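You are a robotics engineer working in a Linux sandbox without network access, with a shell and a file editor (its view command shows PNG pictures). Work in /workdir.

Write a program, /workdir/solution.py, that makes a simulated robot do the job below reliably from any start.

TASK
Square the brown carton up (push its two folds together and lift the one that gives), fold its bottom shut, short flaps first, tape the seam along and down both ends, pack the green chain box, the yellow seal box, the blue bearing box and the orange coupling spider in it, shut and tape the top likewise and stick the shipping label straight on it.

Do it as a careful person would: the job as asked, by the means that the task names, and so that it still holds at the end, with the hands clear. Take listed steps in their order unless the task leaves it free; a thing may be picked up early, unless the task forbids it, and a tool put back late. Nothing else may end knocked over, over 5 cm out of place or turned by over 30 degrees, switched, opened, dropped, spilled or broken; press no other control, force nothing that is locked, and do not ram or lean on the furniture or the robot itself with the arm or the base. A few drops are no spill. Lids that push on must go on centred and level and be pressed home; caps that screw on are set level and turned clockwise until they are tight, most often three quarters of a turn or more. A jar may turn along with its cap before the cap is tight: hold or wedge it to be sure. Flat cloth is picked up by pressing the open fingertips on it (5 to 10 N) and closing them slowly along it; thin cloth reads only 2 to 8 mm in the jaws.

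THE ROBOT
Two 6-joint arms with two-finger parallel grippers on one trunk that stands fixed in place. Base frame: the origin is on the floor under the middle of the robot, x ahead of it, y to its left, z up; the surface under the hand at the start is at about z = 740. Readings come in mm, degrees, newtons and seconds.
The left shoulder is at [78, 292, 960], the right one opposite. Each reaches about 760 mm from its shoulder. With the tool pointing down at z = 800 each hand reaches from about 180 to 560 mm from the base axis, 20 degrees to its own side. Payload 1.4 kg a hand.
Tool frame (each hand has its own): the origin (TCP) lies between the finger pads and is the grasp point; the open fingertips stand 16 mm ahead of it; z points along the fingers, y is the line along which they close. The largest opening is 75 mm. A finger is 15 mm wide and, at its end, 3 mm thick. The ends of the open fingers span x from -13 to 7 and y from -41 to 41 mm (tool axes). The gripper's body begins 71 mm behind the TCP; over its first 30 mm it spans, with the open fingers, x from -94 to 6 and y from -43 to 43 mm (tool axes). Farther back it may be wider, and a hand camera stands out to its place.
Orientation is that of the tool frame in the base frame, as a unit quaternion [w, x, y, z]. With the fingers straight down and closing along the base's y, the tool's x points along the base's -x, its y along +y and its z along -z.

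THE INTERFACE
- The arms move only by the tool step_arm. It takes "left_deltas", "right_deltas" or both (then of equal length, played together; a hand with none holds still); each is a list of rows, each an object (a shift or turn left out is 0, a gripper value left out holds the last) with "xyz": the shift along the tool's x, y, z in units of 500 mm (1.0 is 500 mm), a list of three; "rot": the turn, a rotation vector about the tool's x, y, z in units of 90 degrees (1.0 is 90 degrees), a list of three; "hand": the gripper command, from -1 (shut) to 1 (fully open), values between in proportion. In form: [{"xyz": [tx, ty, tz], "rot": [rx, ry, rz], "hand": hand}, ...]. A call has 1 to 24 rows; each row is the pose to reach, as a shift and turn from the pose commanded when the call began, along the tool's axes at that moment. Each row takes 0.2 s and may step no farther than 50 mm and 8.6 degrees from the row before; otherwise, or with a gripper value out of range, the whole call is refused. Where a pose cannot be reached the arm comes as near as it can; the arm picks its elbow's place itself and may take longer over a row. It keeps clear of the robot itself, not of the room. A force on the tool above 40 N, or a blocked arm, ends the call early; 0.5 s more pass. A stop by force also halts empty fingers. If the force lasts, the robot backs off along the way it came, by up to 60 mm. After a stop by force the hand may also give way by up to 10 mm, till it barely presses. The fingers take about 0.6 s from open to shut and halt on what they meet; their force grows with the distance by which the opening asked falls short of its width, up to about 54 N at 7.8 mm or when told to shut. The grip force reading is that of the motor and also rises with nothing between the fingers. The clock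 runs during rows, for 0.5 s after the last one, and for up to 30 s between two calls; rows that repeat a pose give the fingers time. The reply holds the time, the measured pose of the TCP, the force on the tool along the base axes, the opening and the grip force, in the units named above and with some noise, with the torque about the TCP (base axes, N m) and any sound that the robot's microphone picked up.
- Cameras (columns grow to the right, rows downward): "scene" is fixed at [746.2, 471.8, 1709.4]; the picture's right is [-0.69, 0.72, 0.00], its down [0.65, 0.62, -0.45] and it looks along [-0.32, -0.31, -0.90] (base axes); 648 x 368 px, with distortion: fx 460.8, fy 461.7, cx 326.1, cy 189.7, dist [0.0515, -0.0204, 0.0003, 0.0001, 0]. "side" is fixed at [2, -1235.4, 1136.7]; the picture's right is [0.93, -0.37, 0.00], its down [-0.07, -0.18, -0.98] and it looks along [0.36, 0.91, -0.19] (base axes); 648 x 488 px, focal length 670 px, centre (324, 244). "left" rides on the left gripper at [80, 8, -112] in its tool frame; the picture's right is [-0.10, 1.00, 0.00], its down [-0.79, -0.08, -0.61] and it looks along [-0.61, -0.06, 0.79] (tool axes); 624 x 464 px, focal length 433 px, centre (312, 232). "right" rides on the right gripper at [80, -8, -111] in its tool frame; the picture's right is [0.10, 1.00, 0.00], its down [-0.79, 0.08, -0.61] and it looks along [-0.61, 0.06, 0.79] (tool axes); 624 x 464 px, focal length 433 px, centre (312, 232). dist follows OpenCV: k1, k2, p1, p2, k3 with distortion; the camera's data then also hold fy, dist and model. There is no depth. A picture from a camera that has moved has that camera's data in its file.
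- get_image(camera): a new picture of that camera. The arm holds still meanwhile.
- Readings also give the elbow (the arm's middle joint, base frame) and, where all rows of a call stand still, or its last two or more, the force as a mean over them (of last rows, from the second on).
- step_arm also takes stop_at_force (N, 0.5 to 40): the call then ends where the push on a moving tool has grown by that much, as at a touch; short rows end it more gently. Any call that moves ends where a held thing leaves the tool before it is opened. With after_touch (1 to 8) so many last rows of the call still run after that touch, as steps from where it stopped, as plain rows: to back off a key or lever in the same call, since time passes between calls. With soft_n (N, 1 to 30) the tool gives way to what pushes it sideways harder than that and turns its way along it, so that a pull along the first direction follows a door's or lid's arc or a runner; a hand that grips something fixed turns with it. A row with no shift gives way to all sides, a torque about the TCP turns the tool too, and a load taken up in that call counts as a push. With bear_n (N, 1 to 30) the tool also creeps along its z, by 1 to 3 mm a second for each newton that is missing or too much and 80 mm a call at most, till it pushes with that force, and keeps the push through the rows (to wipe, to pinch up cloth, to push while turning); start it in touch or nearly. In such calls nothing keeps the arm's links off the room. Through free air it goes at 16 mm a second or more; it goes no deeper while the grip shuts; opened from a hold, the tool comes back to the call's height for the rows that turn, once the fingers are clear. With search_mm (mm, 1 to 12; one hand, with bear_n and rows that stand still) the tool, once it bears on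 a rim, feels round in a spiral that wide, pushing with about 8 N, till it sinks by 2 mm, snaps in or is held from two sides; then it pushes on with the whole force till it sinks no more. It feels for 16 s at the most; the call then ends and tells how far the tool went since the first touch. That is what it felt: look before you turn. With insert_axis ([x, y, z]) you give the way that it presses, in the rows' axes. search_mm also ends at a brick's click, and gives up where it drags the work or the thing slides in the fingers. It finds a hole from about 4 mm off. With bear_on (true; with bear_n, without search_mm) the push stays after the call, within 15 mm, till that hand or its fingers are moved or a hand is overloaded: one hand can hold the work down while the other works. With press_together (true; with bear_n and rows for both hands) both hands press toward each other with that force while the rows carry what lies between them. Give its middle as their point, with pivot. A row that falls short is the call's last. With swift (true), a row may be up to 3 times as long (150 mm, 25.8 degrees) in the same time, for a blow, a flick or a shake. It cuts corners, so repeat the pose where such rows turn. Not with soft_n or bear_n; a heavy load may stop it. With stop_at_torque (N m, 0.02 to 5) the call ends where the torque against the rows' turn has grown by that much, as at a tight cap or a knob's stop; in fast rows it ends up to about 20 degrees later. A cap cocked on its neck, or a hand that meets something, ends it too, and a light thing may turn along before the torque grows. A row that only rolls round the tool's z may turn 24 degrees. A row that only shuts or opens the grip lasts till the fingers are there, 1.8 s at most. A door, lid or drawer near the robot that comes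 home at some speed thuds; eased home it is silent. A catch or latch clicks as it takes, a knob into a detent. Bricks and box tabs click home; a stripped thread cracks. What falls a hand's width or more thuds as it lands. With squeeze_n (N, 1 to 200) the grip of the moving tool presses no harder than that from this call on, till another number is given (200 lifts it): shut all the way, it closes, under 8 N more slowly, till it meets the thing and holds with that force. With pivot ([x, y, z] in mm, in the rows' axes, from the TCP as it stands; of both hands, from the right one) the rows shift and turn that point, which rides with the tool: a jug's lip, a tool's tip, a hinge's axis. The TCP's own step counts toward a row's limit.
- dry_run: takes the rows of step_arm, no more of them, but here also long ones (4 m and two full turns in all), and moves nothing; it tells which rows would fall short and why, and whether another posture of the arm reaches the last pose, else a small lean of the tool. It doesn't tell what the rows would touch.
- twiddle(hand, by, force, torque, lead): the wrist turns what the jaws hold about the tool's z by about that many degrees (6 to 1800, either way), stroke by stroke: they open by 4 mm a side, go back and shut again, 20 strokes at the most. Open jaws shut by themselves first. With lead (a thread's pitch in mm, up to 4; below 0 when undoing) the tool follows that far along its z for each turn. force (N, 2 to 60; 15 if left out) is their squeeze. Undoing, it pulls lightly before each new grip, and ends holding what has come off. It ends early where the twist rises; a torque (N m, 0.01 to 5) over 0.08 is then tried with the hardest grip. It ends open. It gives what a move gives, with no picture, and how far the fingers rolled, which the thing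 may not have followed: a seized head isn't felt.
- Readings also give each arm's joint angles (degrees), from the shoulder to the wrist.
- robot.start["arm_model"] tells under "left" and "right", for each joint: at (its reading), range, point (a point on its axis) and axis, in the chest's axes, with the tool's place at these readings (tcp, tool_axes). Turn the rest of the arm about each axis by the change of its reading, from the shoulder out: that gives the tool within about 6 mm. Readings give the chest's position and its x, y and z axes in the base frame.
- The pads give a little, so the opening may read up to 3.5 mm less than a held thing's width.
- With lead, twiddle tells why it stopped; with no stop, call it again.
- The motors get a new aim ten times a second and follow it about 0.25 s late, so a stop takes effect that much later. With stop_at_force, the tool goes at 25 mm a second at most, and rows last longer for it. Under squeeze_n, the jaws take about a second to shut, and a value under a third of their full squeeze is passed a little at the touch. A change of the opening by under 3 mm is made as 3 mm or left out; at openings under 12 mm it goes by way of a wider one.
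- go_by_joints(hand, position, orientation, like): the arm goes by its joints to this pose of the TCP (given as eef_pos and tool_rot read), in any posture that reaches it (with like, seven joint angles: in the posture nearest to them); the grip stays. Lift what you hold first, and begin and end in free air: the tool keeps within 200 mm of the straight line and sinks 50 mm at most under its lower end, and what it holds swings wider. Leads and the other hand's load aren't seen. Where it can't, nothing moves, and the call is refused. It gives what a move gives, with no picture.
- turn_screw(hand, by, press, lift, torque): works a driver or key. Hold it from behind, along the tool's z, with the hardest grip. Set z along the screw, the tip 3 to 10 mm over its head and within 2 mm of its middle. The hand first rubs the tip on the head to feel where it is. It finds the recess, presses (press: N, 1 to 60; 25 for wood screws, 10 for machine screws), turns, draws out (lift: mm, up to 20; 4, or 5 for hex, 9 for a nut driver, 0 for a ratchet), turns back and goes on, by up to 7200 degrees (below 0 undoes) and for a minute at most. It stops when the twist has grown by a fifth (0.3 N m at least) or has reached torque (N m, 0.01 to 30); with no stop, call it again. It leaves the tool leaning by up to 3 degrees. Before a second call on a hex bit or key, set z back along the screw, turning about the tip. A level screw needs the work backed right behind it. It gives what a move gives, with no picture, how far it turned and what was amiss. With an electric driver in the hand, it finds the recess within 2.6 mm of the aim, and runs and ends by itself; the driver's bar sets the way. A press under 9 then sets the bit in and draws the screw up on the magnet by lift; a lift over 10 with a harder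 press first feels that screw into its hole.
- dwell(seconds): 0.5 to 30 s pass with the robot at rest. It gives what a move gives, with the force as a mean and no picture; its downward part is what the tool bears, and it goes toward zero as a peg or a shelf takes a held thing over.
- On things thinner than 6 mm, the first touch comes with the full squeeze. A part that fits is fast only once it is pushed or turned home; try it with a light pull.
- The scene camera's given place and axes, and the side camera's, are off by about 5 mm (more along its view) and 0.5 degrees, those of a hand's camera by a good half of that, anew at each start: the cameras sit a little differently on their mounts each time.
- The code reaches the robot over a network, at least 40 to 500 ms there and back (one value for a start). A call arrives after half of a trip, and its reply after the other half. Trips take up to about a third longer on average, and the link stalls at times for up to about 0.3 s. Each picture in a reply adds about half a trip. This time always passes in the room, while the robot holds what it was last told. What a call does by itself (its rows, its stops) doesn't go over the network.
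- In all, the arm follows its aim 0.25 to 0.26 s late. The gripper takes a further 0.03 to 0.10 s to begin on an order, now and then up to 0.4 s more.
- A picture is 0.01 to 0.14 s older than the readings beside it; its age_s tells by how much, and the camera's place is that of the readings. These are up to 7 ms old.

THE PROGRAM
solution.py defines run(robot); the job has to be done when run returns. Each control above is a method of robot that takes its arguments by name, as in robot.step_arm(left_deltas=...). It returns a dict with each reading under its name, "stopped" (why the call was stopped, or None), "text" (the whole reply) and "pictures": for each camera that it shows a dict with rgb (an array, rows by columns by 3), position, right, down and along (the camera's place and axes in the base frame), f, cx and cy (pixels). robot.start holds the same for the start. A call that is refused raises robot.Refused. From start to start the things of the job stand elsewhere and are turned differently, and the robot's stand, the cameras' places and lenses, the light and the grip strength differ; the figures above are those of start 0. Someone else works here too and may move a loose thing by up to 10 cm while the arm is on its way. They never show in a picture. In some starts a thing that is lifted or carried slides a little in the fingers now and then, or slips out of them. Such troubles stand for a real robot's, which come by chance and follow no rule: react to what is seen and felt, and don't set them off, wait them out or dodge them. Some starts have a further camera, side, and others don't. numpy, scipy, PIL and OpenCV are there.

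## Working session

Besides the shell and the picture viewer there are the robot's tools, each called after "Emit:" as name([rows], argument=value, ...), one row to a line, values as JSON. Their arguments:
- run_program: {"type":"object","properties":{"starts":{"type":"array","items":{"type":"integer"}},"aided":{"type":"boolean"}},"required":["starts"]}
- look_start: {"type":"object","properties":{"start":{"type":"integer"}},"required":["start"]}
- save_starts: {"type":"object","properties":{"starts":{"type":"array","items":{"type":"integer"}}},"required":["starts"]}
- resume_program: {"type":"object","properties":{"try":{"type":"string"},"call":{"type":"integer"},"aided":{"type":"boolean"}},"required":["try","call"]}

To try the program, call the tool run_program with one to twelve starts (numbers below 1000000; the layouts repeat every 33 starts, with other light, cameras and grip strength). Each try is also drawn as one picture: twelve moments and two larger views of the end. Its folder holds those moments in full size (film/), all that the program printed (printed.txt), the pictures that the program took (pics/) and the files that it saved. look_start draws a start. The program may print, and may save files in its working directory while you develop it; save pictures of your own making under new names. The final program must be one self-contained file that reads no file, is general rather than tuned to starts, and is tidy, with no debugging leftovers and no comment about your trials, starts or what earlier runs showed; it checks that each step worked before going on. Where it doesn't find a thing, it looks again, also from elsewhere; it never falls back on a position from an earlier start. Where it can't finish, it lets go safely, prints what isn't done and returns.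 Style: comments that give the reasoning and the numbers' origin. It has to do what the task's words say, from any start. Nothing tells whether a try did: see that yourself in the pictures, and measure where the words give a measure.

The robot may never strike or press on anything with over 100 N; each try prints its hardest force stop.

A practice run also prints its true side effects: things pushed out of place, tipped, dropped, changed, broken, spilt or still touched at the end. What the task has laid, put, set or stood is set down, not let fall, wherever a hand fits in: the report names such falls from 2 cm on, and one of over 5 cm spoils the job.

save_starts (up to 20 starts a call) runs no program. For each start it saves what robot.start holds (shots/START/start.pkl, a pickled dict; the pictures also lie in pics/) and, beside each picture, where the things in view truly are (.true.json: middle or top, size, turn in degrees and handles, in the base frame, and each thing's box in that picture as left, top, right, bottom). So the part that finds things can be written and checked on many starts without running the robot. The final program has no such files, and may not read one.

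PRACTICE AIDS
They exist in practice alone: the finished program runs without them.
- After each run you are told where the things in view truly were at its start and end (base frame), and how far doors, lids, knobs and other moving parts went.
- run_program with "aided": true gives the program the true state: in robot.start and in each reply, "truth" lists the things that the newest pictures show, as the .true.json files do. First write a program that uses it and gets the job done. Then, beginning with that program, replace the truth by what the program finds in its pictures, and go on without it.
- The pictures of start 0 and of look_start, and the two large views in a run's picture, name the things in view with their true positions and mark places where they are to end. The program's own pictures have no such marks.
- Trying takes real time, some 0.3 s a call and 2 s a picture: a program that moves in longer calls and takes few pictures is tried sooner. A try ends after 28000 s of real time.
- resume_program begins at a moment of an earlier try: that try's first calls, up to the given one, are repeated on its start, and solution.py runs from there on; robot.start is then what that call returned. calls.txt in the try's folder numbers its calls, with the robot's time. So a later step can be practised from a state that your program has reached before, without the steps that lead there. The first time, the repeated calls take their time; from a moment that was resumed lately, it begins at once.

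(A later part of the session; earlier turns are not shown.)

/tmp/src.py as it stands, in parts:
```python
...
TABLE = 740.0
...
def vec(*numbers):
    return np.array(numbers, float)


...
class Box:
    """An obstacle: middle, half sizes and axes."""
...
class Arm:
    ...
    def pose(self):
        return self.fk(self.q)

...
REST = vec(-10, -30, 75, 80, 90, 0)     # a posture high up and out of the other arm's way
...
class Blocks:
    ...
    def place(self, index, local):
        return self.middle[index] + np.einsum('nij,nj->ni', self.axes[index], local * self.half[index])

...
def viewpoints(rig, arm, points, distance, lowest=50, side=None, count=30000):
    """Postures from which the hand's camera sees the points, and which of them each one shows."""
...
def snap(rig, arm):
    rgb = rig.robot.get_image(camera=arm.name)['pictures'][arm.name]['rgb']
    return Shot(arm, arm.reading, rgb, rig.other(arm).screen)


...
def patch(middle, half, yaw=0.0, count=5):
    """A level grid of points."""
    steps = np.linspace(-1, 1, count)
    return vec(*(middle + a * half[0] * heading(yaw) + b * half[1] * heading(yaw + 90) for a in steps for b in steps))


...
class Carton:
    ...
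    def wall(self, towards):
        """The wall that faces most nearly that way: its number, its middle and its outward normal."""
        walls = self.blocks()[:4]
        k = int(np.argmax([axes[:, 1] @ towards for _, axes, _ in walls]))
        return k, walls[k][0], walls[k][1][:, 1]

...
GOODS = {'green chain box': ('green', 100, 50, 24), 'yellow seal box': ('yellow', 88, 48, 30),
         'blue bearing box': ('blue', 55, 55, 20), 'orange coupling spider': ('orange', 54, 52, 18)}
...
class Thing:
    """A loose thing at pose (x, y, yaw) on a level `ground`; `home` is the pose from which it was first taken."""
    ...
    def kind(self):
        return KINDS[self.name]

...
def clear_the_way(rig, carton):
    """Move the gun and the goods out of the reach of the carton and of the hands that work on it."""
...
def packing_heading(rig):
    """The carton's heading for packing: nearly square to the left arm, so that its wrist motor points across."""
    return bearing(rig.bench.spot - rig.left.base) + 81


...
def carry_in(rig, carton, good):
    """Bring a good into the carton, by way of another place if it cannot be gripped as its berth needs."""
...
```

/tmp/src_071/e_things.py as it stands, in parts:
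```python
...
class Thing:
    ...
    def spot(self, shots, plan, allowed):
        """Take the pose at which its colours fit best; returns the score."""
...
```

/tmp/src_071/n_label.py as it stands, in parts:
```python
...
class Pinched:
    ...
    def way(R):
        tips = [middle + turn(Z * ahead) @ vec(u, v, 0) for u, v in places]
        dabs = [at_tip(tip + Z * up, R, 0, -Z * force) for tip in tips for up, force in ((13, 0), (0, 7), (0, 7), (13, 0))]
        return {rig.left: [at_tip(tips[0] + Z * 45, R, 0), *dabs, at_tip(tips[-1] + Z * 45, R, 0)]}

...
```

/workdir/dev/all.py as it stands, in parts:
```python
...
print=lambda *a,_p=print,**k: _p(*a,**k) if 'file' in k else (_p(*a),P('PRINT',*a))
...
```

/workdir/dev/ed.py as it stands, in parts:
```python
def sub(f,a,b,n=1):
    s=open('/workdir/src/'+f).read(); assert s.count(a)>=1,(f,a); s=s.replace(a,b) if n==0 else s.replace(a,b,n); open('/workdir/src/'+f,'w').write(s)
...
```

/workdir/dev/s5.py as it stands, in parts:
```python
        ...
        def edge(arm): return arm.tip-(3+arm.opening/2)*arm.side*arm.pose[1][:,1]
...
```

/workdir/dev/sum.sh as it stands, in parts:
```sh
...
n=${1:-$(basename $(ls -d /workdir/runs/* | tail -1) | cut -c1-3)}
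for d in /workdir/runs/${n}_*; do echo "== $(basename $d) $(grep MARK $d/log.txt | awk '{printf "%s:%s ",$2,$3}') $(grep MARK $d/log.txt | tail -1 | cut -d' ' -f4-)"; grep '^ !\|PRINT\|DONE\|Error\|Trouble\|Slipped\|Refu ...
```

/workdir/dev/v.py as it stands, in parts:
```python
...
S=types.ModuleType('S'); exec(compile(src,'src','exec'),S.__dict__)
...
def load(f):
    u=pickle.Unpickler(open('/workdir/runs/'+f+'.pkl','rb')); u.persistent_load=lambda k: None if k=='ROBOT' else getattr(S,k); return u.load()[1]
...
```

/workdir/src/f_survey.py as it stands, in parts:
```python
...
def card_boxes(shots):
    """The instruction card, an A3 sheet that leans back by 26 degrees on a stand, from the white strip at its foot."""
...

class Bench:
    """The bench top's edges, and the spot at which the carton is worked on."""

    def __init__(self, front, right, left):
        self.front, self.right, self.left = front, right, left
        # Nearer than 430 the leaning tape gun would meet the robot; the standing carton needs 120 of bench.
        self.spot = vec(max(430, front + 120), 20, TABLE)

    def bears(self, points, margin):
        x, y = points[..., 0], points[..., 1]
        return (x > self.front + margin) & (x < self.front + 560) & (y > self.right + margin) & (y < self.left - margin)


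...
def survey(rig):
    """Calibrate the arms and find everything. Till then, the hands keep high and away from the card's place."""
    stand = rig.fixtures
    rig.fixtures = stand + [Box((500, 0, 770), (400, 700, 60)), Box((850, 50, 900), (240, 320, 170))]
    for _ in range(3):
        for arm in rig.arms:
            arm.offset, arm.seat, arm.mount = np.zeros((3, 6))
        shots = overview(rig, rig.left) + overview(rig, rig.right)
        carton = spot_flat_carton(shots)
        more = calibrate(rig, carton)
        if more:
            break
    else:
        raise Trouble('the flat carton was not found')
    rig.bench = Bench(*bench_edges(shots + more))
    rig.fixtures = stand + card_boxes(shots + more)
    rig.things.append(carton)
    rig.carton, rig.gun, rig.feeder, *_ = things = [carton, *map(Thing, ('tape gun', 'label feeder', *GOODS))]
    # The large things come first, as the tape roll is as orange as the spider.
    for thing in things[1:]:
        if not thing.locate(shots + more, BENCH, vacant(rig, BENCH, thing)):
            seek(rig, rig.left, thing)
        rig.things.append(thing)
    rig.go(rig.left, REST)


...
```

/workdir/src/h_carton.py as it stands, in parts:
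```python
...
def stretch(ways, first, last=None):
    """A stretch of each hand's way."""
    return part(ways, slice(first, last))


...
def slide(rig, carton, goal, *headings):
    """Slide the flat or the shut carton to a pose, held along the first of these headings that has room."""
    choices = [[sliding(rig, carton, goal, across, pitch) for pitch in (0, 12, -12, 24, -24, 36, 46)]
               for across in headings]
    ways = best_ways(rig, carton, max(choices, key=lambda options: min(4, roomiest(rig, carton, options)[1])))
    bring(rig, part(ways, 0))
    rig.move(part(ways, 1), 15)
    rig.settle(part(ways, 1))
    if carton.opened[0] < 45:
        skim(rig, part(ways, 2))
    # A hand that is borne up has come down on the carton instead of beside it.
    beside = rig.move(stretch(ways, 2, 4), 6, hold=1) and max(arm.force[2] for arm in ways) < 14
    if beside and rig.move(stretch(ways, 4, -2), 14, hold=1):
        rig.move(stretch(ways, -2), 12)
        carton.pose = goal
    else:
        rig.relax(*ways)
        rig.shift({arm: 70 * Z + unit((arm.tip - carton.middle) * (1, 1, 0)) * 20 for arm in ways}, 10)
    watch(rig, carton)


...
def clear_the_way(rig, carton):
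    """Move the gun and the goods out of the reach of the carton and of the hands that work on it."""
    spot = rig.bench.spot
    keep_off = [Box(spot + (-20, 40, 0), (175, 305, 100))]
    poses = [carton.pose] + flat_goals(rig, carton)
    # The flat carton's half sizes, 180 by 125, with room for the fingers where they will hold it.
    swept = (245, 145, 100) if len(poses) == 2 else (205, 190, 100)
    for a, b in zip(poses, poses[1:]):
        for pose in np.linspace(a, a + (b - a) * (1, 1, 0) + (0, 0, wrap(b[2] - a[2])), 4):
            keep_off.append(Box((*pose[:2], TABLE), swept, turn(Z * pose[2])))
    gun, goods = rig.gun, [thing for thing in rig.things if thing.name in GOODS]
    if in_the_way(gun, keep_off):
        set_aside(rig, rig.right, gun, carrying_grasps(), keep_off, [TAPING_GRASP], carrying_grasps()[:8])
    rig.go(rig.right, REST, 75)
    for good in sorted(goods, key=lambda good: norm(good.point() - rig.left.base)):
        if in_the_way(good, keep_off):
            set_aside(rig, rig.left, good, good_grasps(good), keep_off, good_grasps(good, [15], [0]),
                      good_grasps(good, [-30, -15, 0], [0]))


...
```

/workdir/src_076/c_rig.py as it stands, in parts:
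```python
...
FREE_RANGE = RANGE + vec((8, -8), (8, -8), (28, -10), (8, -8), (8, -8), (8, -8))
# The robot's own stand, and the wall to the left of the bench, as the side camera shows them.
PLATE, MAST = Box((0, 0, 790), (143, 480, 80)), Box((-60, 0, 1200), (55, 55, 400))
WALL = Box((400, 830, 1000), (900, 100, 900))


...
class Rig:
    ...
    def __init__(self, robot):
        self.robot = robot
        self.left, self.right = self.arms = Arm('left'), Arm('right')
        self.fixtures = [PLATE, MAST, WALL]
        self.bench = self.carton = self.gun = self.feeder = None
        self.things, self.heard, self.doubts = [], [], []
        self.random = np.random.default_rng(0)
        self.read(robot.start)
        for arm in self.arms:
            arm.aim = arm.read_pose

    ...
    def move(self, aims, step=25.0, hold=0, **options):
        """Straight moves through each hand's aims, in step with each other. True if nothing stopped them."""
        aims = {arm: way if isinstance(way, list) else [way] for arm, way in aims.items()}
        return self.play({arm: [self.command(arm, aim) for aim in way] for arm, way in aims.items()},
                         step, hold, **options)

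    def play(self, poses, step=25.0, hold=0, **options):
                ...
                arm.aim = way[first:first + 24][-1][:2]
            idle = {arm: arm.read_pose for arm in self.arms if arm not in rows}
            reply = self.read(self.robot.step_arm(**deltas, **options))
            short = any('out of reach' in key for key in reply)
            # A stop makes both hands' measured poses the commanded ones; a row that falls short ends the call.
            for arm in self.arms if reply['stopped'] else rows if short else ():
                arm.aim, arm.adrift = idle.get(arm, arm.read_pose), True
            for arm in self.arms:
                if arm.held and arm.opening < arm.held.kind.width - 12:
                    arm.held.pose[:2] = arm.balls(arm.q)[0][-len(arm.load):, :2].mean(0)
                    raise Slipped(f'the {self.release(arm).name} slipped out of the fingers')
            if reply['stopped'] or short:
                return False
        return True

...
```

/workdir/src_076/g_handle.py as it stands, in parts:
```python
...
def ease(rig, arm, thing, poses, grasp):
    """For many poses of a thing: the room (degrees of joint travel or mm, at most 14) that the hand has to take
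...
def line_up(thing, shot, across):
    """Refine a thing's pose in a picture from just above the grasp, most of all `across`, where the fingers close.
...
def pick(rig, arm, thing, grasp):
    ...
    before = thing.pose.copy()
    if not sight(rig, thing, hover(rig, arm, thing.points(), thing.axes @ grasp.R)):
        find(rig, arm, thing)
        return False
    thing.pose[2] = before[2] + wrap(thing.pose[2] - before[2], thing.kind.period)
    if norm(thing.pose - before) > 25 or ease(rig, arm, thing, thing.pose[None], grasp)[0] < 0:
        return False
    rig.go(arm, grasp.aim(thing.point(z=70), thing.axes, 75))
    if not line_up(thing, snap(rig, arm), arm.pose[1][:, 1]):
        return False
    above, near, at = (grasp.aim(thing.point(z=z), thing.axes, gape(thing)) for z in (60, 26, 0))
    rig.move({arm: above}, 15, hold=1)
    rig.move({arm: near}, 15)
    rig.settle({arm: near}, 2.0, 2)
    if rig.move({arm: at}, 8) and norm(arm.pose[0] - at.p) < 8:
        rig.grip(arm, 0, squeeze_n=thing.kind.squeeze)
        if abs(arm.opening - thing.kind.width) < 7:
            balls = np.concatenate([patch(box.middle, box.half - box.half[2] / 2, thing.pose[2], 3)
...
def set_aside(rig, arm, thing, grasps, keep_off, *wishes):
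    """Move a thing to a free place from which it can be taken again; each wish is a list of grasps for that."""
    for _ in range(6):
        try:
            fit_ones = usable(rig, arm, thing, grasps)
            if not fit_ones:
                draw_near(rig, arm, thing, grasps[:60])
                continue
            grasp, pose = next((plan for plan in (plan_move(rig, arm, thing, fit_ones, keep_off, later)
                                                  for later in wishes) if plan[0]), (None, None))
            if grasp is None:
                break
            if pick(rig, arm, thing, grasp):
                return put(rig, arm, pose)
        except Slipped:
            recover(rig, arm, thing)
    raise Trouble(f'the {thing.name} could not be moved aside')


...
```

```bash
cd /workdir && cat > dev/e1.py <<'E'
from ed import *
sub('c_rig.py','''# The robot's own stand, and the wall to the left of the bench, as the side camera shows them.
PLATE, MAST = Box((0, 0, 790), (143, 480, 80)), Box((-60, 0, 1200), (55, 55, 400))
WALL = Box((400, 830, 1000), (900, 100, 900))
''','''# The robot's own stand, as the side camera shows it.
PLATE, MAST = Box((0, 0, 790), (143, 480, 80)), Box((-60, 0, 1200), (55, 55, 400))
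''')
sub('c_rig.py','[PLATE, MAST, WALL]','[PLATE, MAST]')
sub('c_rig.py','''                if arm.held and arm.opening < arm.held.kind.width - 12:
''','''                reported = f'({arm.name} hand): the held thing left' in (reply['stopped'] or '')
                if arm.held and (reported or arm.opening < arm.held.kind.width - 12):
''')
sub('f_survey.py','''class Bench:
''','''def wall(edge):
    """The room's wall, which stands some 145 mm beyond the bench's left edge."""
    return Box((400, edge + 235, 1000), (900, 100, 900))


class Bench:
''')
sub('f_survey.py','''    """Calibrate the arms and find everything. Till then, the hands keep high and away from the card's place."""
    stand = rig.fixtures
    rig.fixtures = stand + [Box((500, 0, 770), (400, 700, 60)), Box((850, 50, 900), (240, 320, 170))]
''','''    """Calibrate the arms and find everything. Till then, the hands keep high, and off where card and wall may be."""
    stand = rig.fixtures
    rig.fixtures = stand + [Box((500, 0, 770), (400, 700, 60)), Box((850, 50, 900), (240, 320, 170)), wall(530)]
''')
sub('f_survey.py',"stand + card_boxes(shots + more)","stand + card_boxes(shots + more) + [wall(rig.bench.left)]")
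sub('g_handle.py','''    if not line_up(thing, snap(rig, arm), arm.pose[1][:, 1]):
''','''    if not line_up(thing, snap(rig, arm), arm.pose[1][:, 1]) or ease(rig, arm, thing, thing.pose[None], grasp)[0] < -8:
''')
sub('g_handle.py','''        except Slipped:
            recover''','''        except Slipped as trouble:
            print(f'Trying again: {trouble}.')
            recover''')
sub('m_pack.py','''        except Slipped:
''','''        except Slipped as trouble:
            print(f'Trying again: {trouble}.')
''')
sub('h_carton.py','''    keep_off = [Box(spot + (-20, 40, 0), (175, 305, 100))]
''','''    # Where the hands work, and where the standing carton will bar the left arm's way.
    keep_off = [Box(spot + (-20, 40, 0), (175, 305, 100)), Box(spot + (280, 45, 0), (150, 125, 100))]
''')
sub('h_carton.py','''    if beside and rig.move(stretch(ways, 4, -2), 14, hold=1):
''','''    # Where the bench is higher than reckoned, the fingertips catch on it: the slide then ends and is begun anew.
    if beside and rig.move(stretch(ways, 4, -2), 14, hold=1, stop_at_force=20):
''')
E
cd dev && python3 e1.py && cd .. && grep -n "wall" src/*.py | cut -c1-150; grep -n "slide(\|stop_at_force" src/*.py; sed -i "s/grep -v 'held thing left'/grep -v 'fold_.*held thing left'/" dev/sum.sh; cat src/n_label.py
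```

```text
src/e_things.py:12:    """Walls and flaps of a carton. Its x runs along the long walls and its z through the tube; `opened` is the
src/e_things.py:13:    angle between its walls, and `flaps` holds the angles of the four flaps at +z, then of those at -z."""
src/e_things.py:15:    walls, leaves = [], [[], []]
src/e_things.py:21:        walls.append((centre, vec(along, out, Z).T, (length / 2, BOARD / 2, HINGE[length])))
src/e_things.py:27:    return [(middle + axes @ c, axes @ R, half) for c, R, half in walls + leaves[0] + leaves[1]]
src/e_things.py:32:    It starts flat, with its walls 2 degrees apart, as the folds do not shut quite."""
src/e_things.py:53:        return np.mean([wall[0] for wall in self.blocks()[:4]], 0)
src/e_things.py:66:    def wall(self, towards):
src/e_things.py:67:        """The wall that faces most nearly that way: its number, its middle and its outward normal."""
src/e_things.py:68:        walls = self.blocks()[:4]
src/e_things.py:69:        k = int(np.argmax([axes[:, 1] @ towards for _, axes, _ in walls]))
src/e_things.py:70:        return k, walls[k][0], walls[k][1][:, 1]
src/e_things.py:73:        """That wall's upper flap on the standing carton: its number, its hinge's middle and the way inward."""
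src/e_things.py:74:        k, middle, out = self.wall(towards)
src/f_survey.py:107:def wall(edge):
src/f_survey.py:108:    """The room's wall, which stands some 145 mm beyond the bench's left edge."""
src/f_survey.py:132:    """Calibrate the arms and find everything. Till then, the hands keep high, and off where card and wall may be."""
src/f_survey.py:134:    rig.fixtures = stand + [Box((500, 0, 770), (400, 700, 60)), Box((850, 50, 900), (240, 320, 170)), wall(530)]
src/f_survey.py:146:    rig.fixtures = stand + card_boxes(shots + more) + [wall(rig.bench.left)]
src/j_tip.py:6:    """Ways to take the carton between the shut fingertips by its left and right walls, turn it over by a quarter,
src/j_tip.py:7:    near side up, and set it down at a place; and the carton as it then lies. Pressed at the walls' middles, it does
src/j_tip.py:10:    start, across = carton.middle, bearing(carton.wall(Y)[2])
src/j_tip.py:18:        _, wall, out = carton.wall(Y * arm.side)
src/j_tip.py:22:        point = vec(*foot[:2], TABLE + rise) + spin @ (wall - start - edge + out * (BOARD / 2 + gap) - ahead * nearer)
src/k_flaps.py:56:    flap into the carton, the outer one goes down outside the wall, and the two pinch the crease."""
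src/k_flaps.py:101:    """Push a long flap shut while the other hand backs the light carton at the wall just opposite. The flap takes
src/k_flaps.py:110:        wall = hinge + inward * (SHORT + 1.5 * BOARD + 2 + off + slid * (off > 0)) + Z * (up - 16)
src/k_flaps.py:112:                back: at_tip(wall, tools[back], 0, -inward * force * max(0.15, cos(angle)))}
src/l_tape.py:5:DOWN = 50.0     # how far the tape goes down the end walls; the card shows about 45 mm
src/l_tape.py:135:    def up_the_wall(self):
src/l_tape.py:136:        """Start the tape low on the far end wall, and bring it up and over the edge."""
src/l_tape.py:139:        # The wall is up to 10 mm from where it is reckoned. The tape is heard ripping off the roll once it sticks;
src/l_tape.py:163:    def down_the_wall(self):
src/l_tape.py:164:        """Roll on till the roller drops over the near edge, and then down that wall. Returns its `u` there."""
src/l_tape.py:170:        # Pushed at the wall, the leaning gun rides up by some 10 mm, and must not get back on the edge.
src/l_tape.py:182:        """Tip the gun toward the wall till its blade, 25 mm ahead of the roller, parts the tape."""
src/l_tape.py:192:        """One strip, from the far wall to the near one. The left hand holds both flaps shut till the tape does,
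src/l_tape.py:207:        self.up_the_wall()
src/l_tape.py:212:        self.cut(self.down_the_wall())
src/l_tape.py:234:    """Those of the seam and the end walls under it that lack tape."""
src/m_pack.py:33:    For a good that is `wanted` it looks up to three times, as a wall or gloss can hide it."""
src/m_pack.py:77:    """Push the first good against the near wall with the shut fingertips."""
src/z_dev.py:48:    return ' '.join(''.join(w[0] for w in n.split()[2:])+f"={t['now']:.0f}" for n,t in sorted(rig.robot.truth.items()) if 'now' in t a
src/h_carton.py:127:def slide(rig, carton, goal, *headings):
src/h_carton.py:140:    if beside and rig.move(stretch(ways, 4, -2), 14, hold=1, stop_at_force=20):
src/h_carton.py:190:        slide(rig, carton, vec(*goal[:2], carton.pose[2] + spin), across, across - 90 * np.sign(across + spin / 2 - 90))
src/n_label.py:90:        slide(rig, carton, vec(*rig.bench.spot[:2], carton.pose[2] + np.clip(40 - was, -30, 30)), was + 90)


# ----------------------------------------------------------------- labelling

PINCH = 14.0    # how much of the label's free end, which overhangs the feeder by 22 mm, is taken


def label_place(carton):
    """Where the label's middle goes, on a long flap as the card shows it, and the heading along which it is laid."""
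    ahead = carton.lengthwise(30)
    return carton.middle + Z * (HINGE[LONG] + BOARD) + heading(ahead - 90) * 30, ahead


class Pinched:
    """The label in the right fingers. They point along it and `dip` degrees down, close on its faces, and have the
    camera on one `side`. `slip` holds how far it sits too far ahead and to the left, its turn, and its droop."""

    def __init__(self, arm, side, dip):
        self.arm, self.level = arm, tool(-90 * side, 0, (90 - dip) * side)
        self.slip = vec(0, 0, 0, dip + 11)

    @property
    def axes(self):
        """Its axes in the tool's."""
        return self.level.T @ turn(Y * self.slip[3]) @ turn(Z * self.slip[2])

    def points(self, count=3):
        """A grid over it, in the tool's axes."""
        middle = vec(LABEL_LENGTH / 2 - PINCH + self.slip[0], self.slip[1], 0)
        return FINGERTIP + patch(middle, (LABEL_LENGTH / 2, LABEL_WIDTH / 2), 0, count) @ self.axes.T

    def blocks(self):
        p, R = self.arm.pose
        return [(p + R @ self.points().mean(0), R @ self.axes, (LABEL_LENGTH / 2, LABEL_WIDTH / 2, 0.2))]

    def peeling(self, feeder):
        """The way to the label's free end, and up with it at 55 degrees."""
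        free = LABEL_LENGTH - PINCH
        path = ((-40, 25, 75), (-24, 0, 34), (0, 0, 34), (free * (1 - cos(55)), free * sin(55), 0), (60, free + 45, 0))
        R = feeder.axes @ self.level
        return [at_tip(feeder.point(PINCH - LABEL_LENGTH / 2 + x, 0, LABEL_HEIGHT + z), R, opening)
                for x, z, opening in path]

    def laying(self, carton):
        """The way that sets the label's far end on the carton, swings the rest down round it, and draws the opened
        fingers back. They stop 12 degrees short of flat, as lower down they would kink the label."""
        (middle, ahead), free = label_place(carton), LABEL_LENGTH - PINCH + self.slip[0]
        R = turn(Z * ahead) @ turn(Y * self.slip[3]) @ self.axes.T
        # Bowed as it is, the label ends up 9 mm short of where a straight one would.
        far = middle + turn(Z * ahead) @ vec(LABEL_LENGTH / 2 + 9, -self.slip[1], 0)
        path = [(self.slip[3], 0, 35, 0)] + [(angle, 0, 0, 0) for angle in np.linspace(self.slip[3], 12, 5)]
        path += [(12, 12, 0, 12), (12, 30, 4, 12), (12, 50, 20, 12)]
        return [at_tip(far - heading(ahead) * (free * cos(angle) + back) + Z * (free * sin(angle) + up), R, opening)
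                for angle, back, up, opening in path]

    def measure(self, rig):
        """Look with the other hand how it hangs."""
        p, R = self.arm.pose
        planned, shots = self.slip.copy(), []
        for lowest in (55, 30):
            shots.append(look(rig, rig.other(self.arm), p + self.points(7) @ R.T, (260, 360), lowest,
                              facing=R @ self.axes[:, 2], unlike=shots))
            for k, span in ((1, 16), (0, 14), (2, 24), (1, 8)):
                sweep(shots[-1:], self, self.slip, k, self.slip[k] + np.arange(-span, span + 1, 2.0))
            unknowns = [(self.slip, vec(6, 6, 6, 4)), (shots[-1].wobble, WOBBLE)]
            if fit(shots[-1:], self, unknowns, (10, 6, 4, 3), 4.0) > 0.5:
                return
            self.slip[:] = planned


def dabbing(rig, carton, middle, ahead, places):
    """The left hand's way to press the label on, place by place. A wipe would drag the light carton along."""
    def ways(R):
        tips = [middle + turn(Z * ahead) @ vec(u, v, 0) for u, v in places]
        dabs = [at_tip(tip + Z * up, R, 0, -Z * force)
                for tip in tips for up, force in ((13, 0), (0, 7), (0, 7), (13, 0))]
        return {rig.left: [at_tip(tips[0] + Z * 45, R, 0), *dabs, at_tip(tips[-1] + Z * 45, R, 0)],
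                rig.right: [Aim(*rig.right.pose, 12)]}

    options = [ways(tool(180, -pitch, roll)) for roll in (20, 35) for pitch in (25, 35, 15, 0)]
    return best_ways(rig, carton, options)[rig.left]


def turn_for_label(rig, carton):
    """Turn the carton's length to about 40 degrees: so both hands reach the label's ends and miss each other."""
    for _ in range(4):
        was = carton.lengthwise(40)
        if abs(40 - was) < 8:
            return
        slide(rig, carton, vec(*rig.bench.spot[:2], carton.pose[2] + np.clip(40 - was, -30, 30)), was + 90)
    raise Trouble('the shut carton does not turn')


def peel(rig, carton, feeder):
    """Take the label off the feeder. A last look from just in front of it takes the arm's errors out."""
    arm = rig.right
    rig.go(rig.left, REST)
    for _ in range(3):
        find(rig, arm, feeder)
        before = feeder.pose.copy()
        held = max((Pinched(arm, side, dip) for dip in (38, 46) for side in (1, -1)), key=lambda held: min(
            9, *rig.room({arm: held.peeling(feeder)[1:]}, [feeder]), *rig.room({arm: held.laying(carton)}, [carton])))
        rig.go(arm, held.peeling(feeder)[0])
        shot = snap(rig, arm)
        if feeder.pin(shot, before)[0] > 0.55 and norm(feeder.pose - before) < 18 and has_its_colour(feeder, shot):
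            break
    else:
        raise Trouble('no label is seen on the feeder')
    way = held.peeling(feeder)
    for aim, step in ((way[1], 8), (way[2], 6)):
        rig.move({arm: aim}, step)
        rig.settle({arm: aim}, 1.5, 2)
    rig.grip(arm, 0, squeeze_n=20)
    rig.move({arm: way[3:]}, 6)
    arm.grasp, arm.load = held, np.column_stack([held.points(), np.full(9, 12)])


def lay(rig, carton, held):
    """Lay the label down. The left hand holds its far end while the right one lets go."""
    left, right = rig.arms
    rig.go(right, held.laying(carton)[0])
    rig.settle({right: held.laying(carton)[0]})
    held.measure(rig)
    way = held.laying(carton)
    rig.move({right: way[0]}, 10)
    rig.settle({right: way[0]})
    rig.move({right: way[1:6]}, 6, hold=1)
    rig.release(right)
    try:
        dabs = dabbing(rig, carton, *label_place(carton), [(40, 0)])
        rig.go(left, dabs[0])
        rig.move({left: dabs[1]}, 12)
        rig.settle({left: dabs[1]}, 2.0, 2)
        rig.move({left: dabs[2]}, 6, hold=2)
    finally:
        rig.grip(right, 12, squeeze_n=200)
        rig.move({right: way[6:]}, 5, hold=1)
    rig.go(right, REST)
    rig.move({left: dabs[4:]}, 10)


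def press_on(rig, carton, middle, ahead, places):
    """Dab the label at these places, given along and across it from its middle."""
    dabs = dabbing(rig, carton, middle, ahead, places)
    rig.go(rig.left, dabs[0])
    rig.move({rig.left: dabs[1]}, 12)
    rig.settle({rig.left: dabs[1]}, 2.0, 2)
    rig.move({rig.left: dabs[2:]}, 7)


def stuck_label(rig, carton):
    """The label as it is seen on the carton, or None."""
    middle, ahead = label_place(carton)
    label, plan = Thing('label', middle[2] - BOARD / 2), Plan(middle[:2] - 180, middle[:2] + 180, 3.0)
    for _ in range(3):
        label.pose[:] = *middle[:2], ahead
        shot = look(rig, rig.left, patch(middle, (90, 60), ahead), (240, 340), 55)
        fit([shot], carton, [(shot.wobble, 3 * WOBBLE)], (10, 6, 4))
        if label.locate([shot], plan, norm(plan.xy - middle[:2]) < 60):
            return label
    return None


def stick_label(rig, carton):
    """Lay the label, press it on along its middle, see where it lies, and press its edges on."""
    arm = rig.right
    if not (isinstance(arm.grasp, Pinched) and (len(arm.load) or stuck_label(rig, carton))):
        peel(rig, carton, rig.feeder)
    if len(arm.load):
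        lay(rig, carton, arm.grasp)
    middle, ahead = label_place(carton)
    press_on(rig, carton, middle, ahead, [(u, 0) for u in (42, 53, *range(31, -58, -11))])
    label = stuck_label(rig, carton)
    if label is None:
        raise Trouble('the label is not seen on the carton')
    press_on(rig, carton, vec(*label.pose[:2], middle[2]), label.pose[2],
             [(u * side, 24 * side) for side in (1, -1) for u in range(-50, 51, 20)])
    skew = abs(wrap(label.pose[2] - ahead, 180))
    if skew > 8:
        rig.doubts.append(f'the label is {skew:.0f} degrees askew')
```

```bash
cd /workdir; sed -i 's/^def wall(edge)/def side_wall(edge)/; s/, wall(530)/, side_wall(530)/; s/\[wall(rig.bench.left)\]/[side_wall(rig.bench.left)]/' src/f_survey.py; awk 'length>120{print FILENAME": "FNR}' src/[a-y]_*.py; cat > dev/tclear.py <<'E'
# planning only: clear_the_way and the pack's grasps on the k0 states of earlier runs
from v import *
globals().update({k:v for k,v in S.__dict__.items() if k not in globals()})
from multiprocessing import Pool
D={}
for f in sorted(glob.glob('/workdir/runs/0[67]*/k0.pkl')): D[int(f.split('start')[1].split('/')[0])%33]=f.split('runs/')[1][:-4]
def job(k):
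    rig=load(D[k]); L=[]
    if getattr(rig,'carton',None) is None: rig.gun,rig.feeder,*_,rig.carton=rig.things
    for t in rig.things:
        if isinstance(t,Thing): t.kind=Thing(t.name).kind
    rig.fixtures=[PLATE,MAST]+rig.fixtures[-2:]+[side_wall(rig.bench.left)]
    for a in rig.arms: a.reading=REST.copy()
    rig.go=rig.settle=rig.move=lambda *a,**k:True
    S.find=lambda *a:L.append('f')
    def pick(rig,arm,t,g): arm.cur=t; return True
    def put(rig,arm,pose): arm.cur.pose[:]=pose; L.append(arm.cur.name[:3]+str(np.int32(pose[:2])))
    S.pick,S.put,S.stow=pick,put,lambda *a:L.append('+')
    try:
        S.clear_the_way(rig,rig.carton); L.append('|')
        c=load('076_start39/k10').carton; c.pose[:]=*rig.bench.spot[:2],packing_heading(rig); vars(rig.carton).update(vars(c))
        for g in [t for t in rig.things if t.name in GOODS]: S.carry_in(rig,rig.carton,g); rig.things.remove(g)
    except Trouble as e: L.append('TROUBLE '+str(e))
    print(k,int(rig.bench.front),int(rig.bench.left),*L,flush=True)
with Pool(2) as p: p.map(job,[int(a) for a in sys.argv[1:]] or sorted(D),1)
E
cd dev; OMP_NUM_THREADS=1 timeout 570 python3 tclear.py
```

```text
multiprocessing.pool.RemoteTraceback: 
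"""
Traceback (most recent call last):
  File "/workdir/dev/tclear.py", line 11, in job
    if isinstance(t,Thing): t.kind=Thing(t.name).kind
                            ^^^^^^
AttributeError: property 'kind' of 'Thing' object has no setter
"""

The above exception was the direct cause of the following exception:

Traceback (most recent call last):
  File "/workdir/dev/tclear.py", line 25, in <module>
    with Pool(2) as p: p.map(job,[int(a) for a in sys.argv[1:]] or sorted(D),1)
                       ~~~~~^^^^^^^^^^^^^^^^^^^^^^^^^^^^^^^^^^^^^^^^^^^^^^^^^^^
AttributeError: property 'kind' of 'Thing' object has no setter
```

```bash
cd /workdir/dev; sed -i '/for t in rig.things:$/d; /t.kind=Thing/d' tclear.py; OMP_NUM_THREADS=1 timeout 570 python3 tclear.py
```

```text
1 230 655 tap[ 585 -345] blu[375 405] gre[585 405] | + + + +
0 220 595 tap[ 380 -345] blu[290 405] gre[560 420] | + + + +
2 320 600 tap[ 540 -330] blu[390 405] ora[555 510] | gre[555 405] + + + +
3 230 550 tap[ 390 -390] yel[360 390] blu[360 465] ora[615 360] | + yel[375 390] + + +
4 275 695 tap[ 360 -420] ora[345 405] | + + + +
5 230 615 tap[ 330 -360] yel[345 390] gre[450 420] | + + + +
6 315 550 tap[ 400 -420] yel[475 420] blu[385 405] ora[565 405] | gre[595 300] + + + +
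7 235 565 tap[ 380 -375] blu[470 405] yel[350 405] ora[560 405] gre[515 495] | + + + +
8 175 500 tap[ 560 -435] blu[260 405] ora[335 405] yel[410 420] gre[545 420] | + + + +
9 270 650 tap[ 370 -330] blu[445 405] ora[490 480] gre[565 420] | + + + +
11 320 610 tap[ 435 -330] blu[390 480] ora[525 465] gre[450 540] | + + + +
10 230 600 tap[ 345 -330] blu[315 405] yel[510 420] ora[525 510] | + + + +
13 225 605 tap[ 610 -450] yel[385 390] gre[550 420] blu[460 450] ora[370 465] | + + + +
12 235 655 tap[ 650 -420] ora[380 420] blu[305 465] yel[380 510] gre[470 420] | + + + +
15 280 655 tap[ 365 -345] blu[395 405] ora[515 405] | gre[545 510] + + + +
14 230 600 tap[ 375 -345] blu[300 405] yel[405 405] gre[525 420] ora[510 510] | + + + +
16 280 605 tap[ 605 -420] blu[485 450] ora[470 525] gre[560 420] | + + + +
17 315 645 tap[ 655 -420] gre[460 420] yel[535 450] ora[385 405] | gre[445 465] + + blu[565 435] + +
18 325 650 tap[ 665 -420] blu[530 405] ora[395 405] | f f gre[575 315] + + + +
19 220 600 tap[ 560 -435] blu[395 405] yel[485 420] gre[575 420] | + + + +
21 320 655 tap[ 405 -330] blu[465 405] ora[555 405] | f f gre[585 300] + + + +
20 180 600 tap[ 340 -360] ora[325 435] yel[415 420] gre[505 420] blu[475 510] | + + + +
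22 180 550 blu[265 420] ora[355 405] gre[445 420] yel[535 420] | + + + +
23 230 600 tap[ 435 -330] ora[375 405] yel[540 420] blu[555 525] | + + + +
24 275 650 tap[ 390 -330] blu[600 390] | + + + +
25 235 705 tap[ 335 -330] blu[470 480] ora[380 495] | + + + +
26 225 560 tap[ 400 -390] yel[295 405] gre[415 405] blu[535 405] ora[490 465] | + + + +
27 285 555 tap[ 385 -330] yel[385 390] blu[490 405] ora[595 390] gre[550 480] | + + + +
29 335 695 tap[ 405 -360] gre[540 420] blu[450 405] | + + + ora[555 450] +
28 280 605 tap[ 380 -330] yel[350 405] ora[440 405] gre[485 495] | + + + +
30 290 560 tap[ 390 -375] ora[360 405] gre[540 420] yel[360 480] | + + + +
31 270 600 tap[ 625 -435] blu[340 405] gre[460 420] ora[535 495] yel[580 420] | + + + +
32 180 600 tap[ 565 -435] blu[310 435] yel[385 480] ora[475 510] | + + + +
```

```bash
cd /workdir/dev; sed -i 's/side_wall(530)/side_wall(500)/' ../src/f_survey.py; cat > t1.py <<'E'
from v import *
globals().update({k:v for k,v in S.__dict__.items() if k not in globals()})
rig=load('076_start39/k0'); rig.things=[]; rig.right.reading=REST.copy(); arm=rig.left
for e in (595,500):
    rig.fixtures=[PLATE,MAST,Box((500, 0, 770), (400, 700, 60)), Box((850, 50, 900), (240, 320, 170)), side_wall(e)]
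    for x,y in ((330, 450), (620, 450), (620, 120), (330, 120)):
        L=[]
        for _ in range(4):
            q,seen=viewpoints(rig,arm,patch(vec(x,y,TABLE),(160,190)),(400,520),45); L.append((len(q),round(float(seen.mean(1).max()),2)))
        print(e,x,y,L)
E
python3 t1.py; head -qn1 ../runs/07*/log.txt | grep -o "\(gre\|yel\|blu\|ora\)\[[^]]*\]" | tr -d '[]a-z' | awk '{print $2}' | sort -n | sed -n '1p;$p'
```

```text
595 330 450 [(406, 0.8), (412, 0.8), (408, 0.84), (415, 0.8)]
595 620 450 [(422, 0.92), (413, 0.84), (414, 0.84), (421, 0.92)]
595 620 120 [(422, 0.92), (443, 0.88), (428, 0.92), (425, 0.92)]
595 330 120 [(385, 0.84), (383, 0.84), (386, 0.84), (402, 0.84)]
500 330 450 [(384, 0.8), (370, 0.84), (376, 0.8), (384, 0.8)]
500 620 450 [(352, 0.92), (345, 0.84), (339, 0.92), (334, 0.88)]
500 620 120 [(424, 0.88), (428, 0.84), (435, 0.92), (445, 0.88)]
500 330 120 [(368, 0.84), (389, 0.84), (386, 0.84), (384, 0.8)]
-37
616
```

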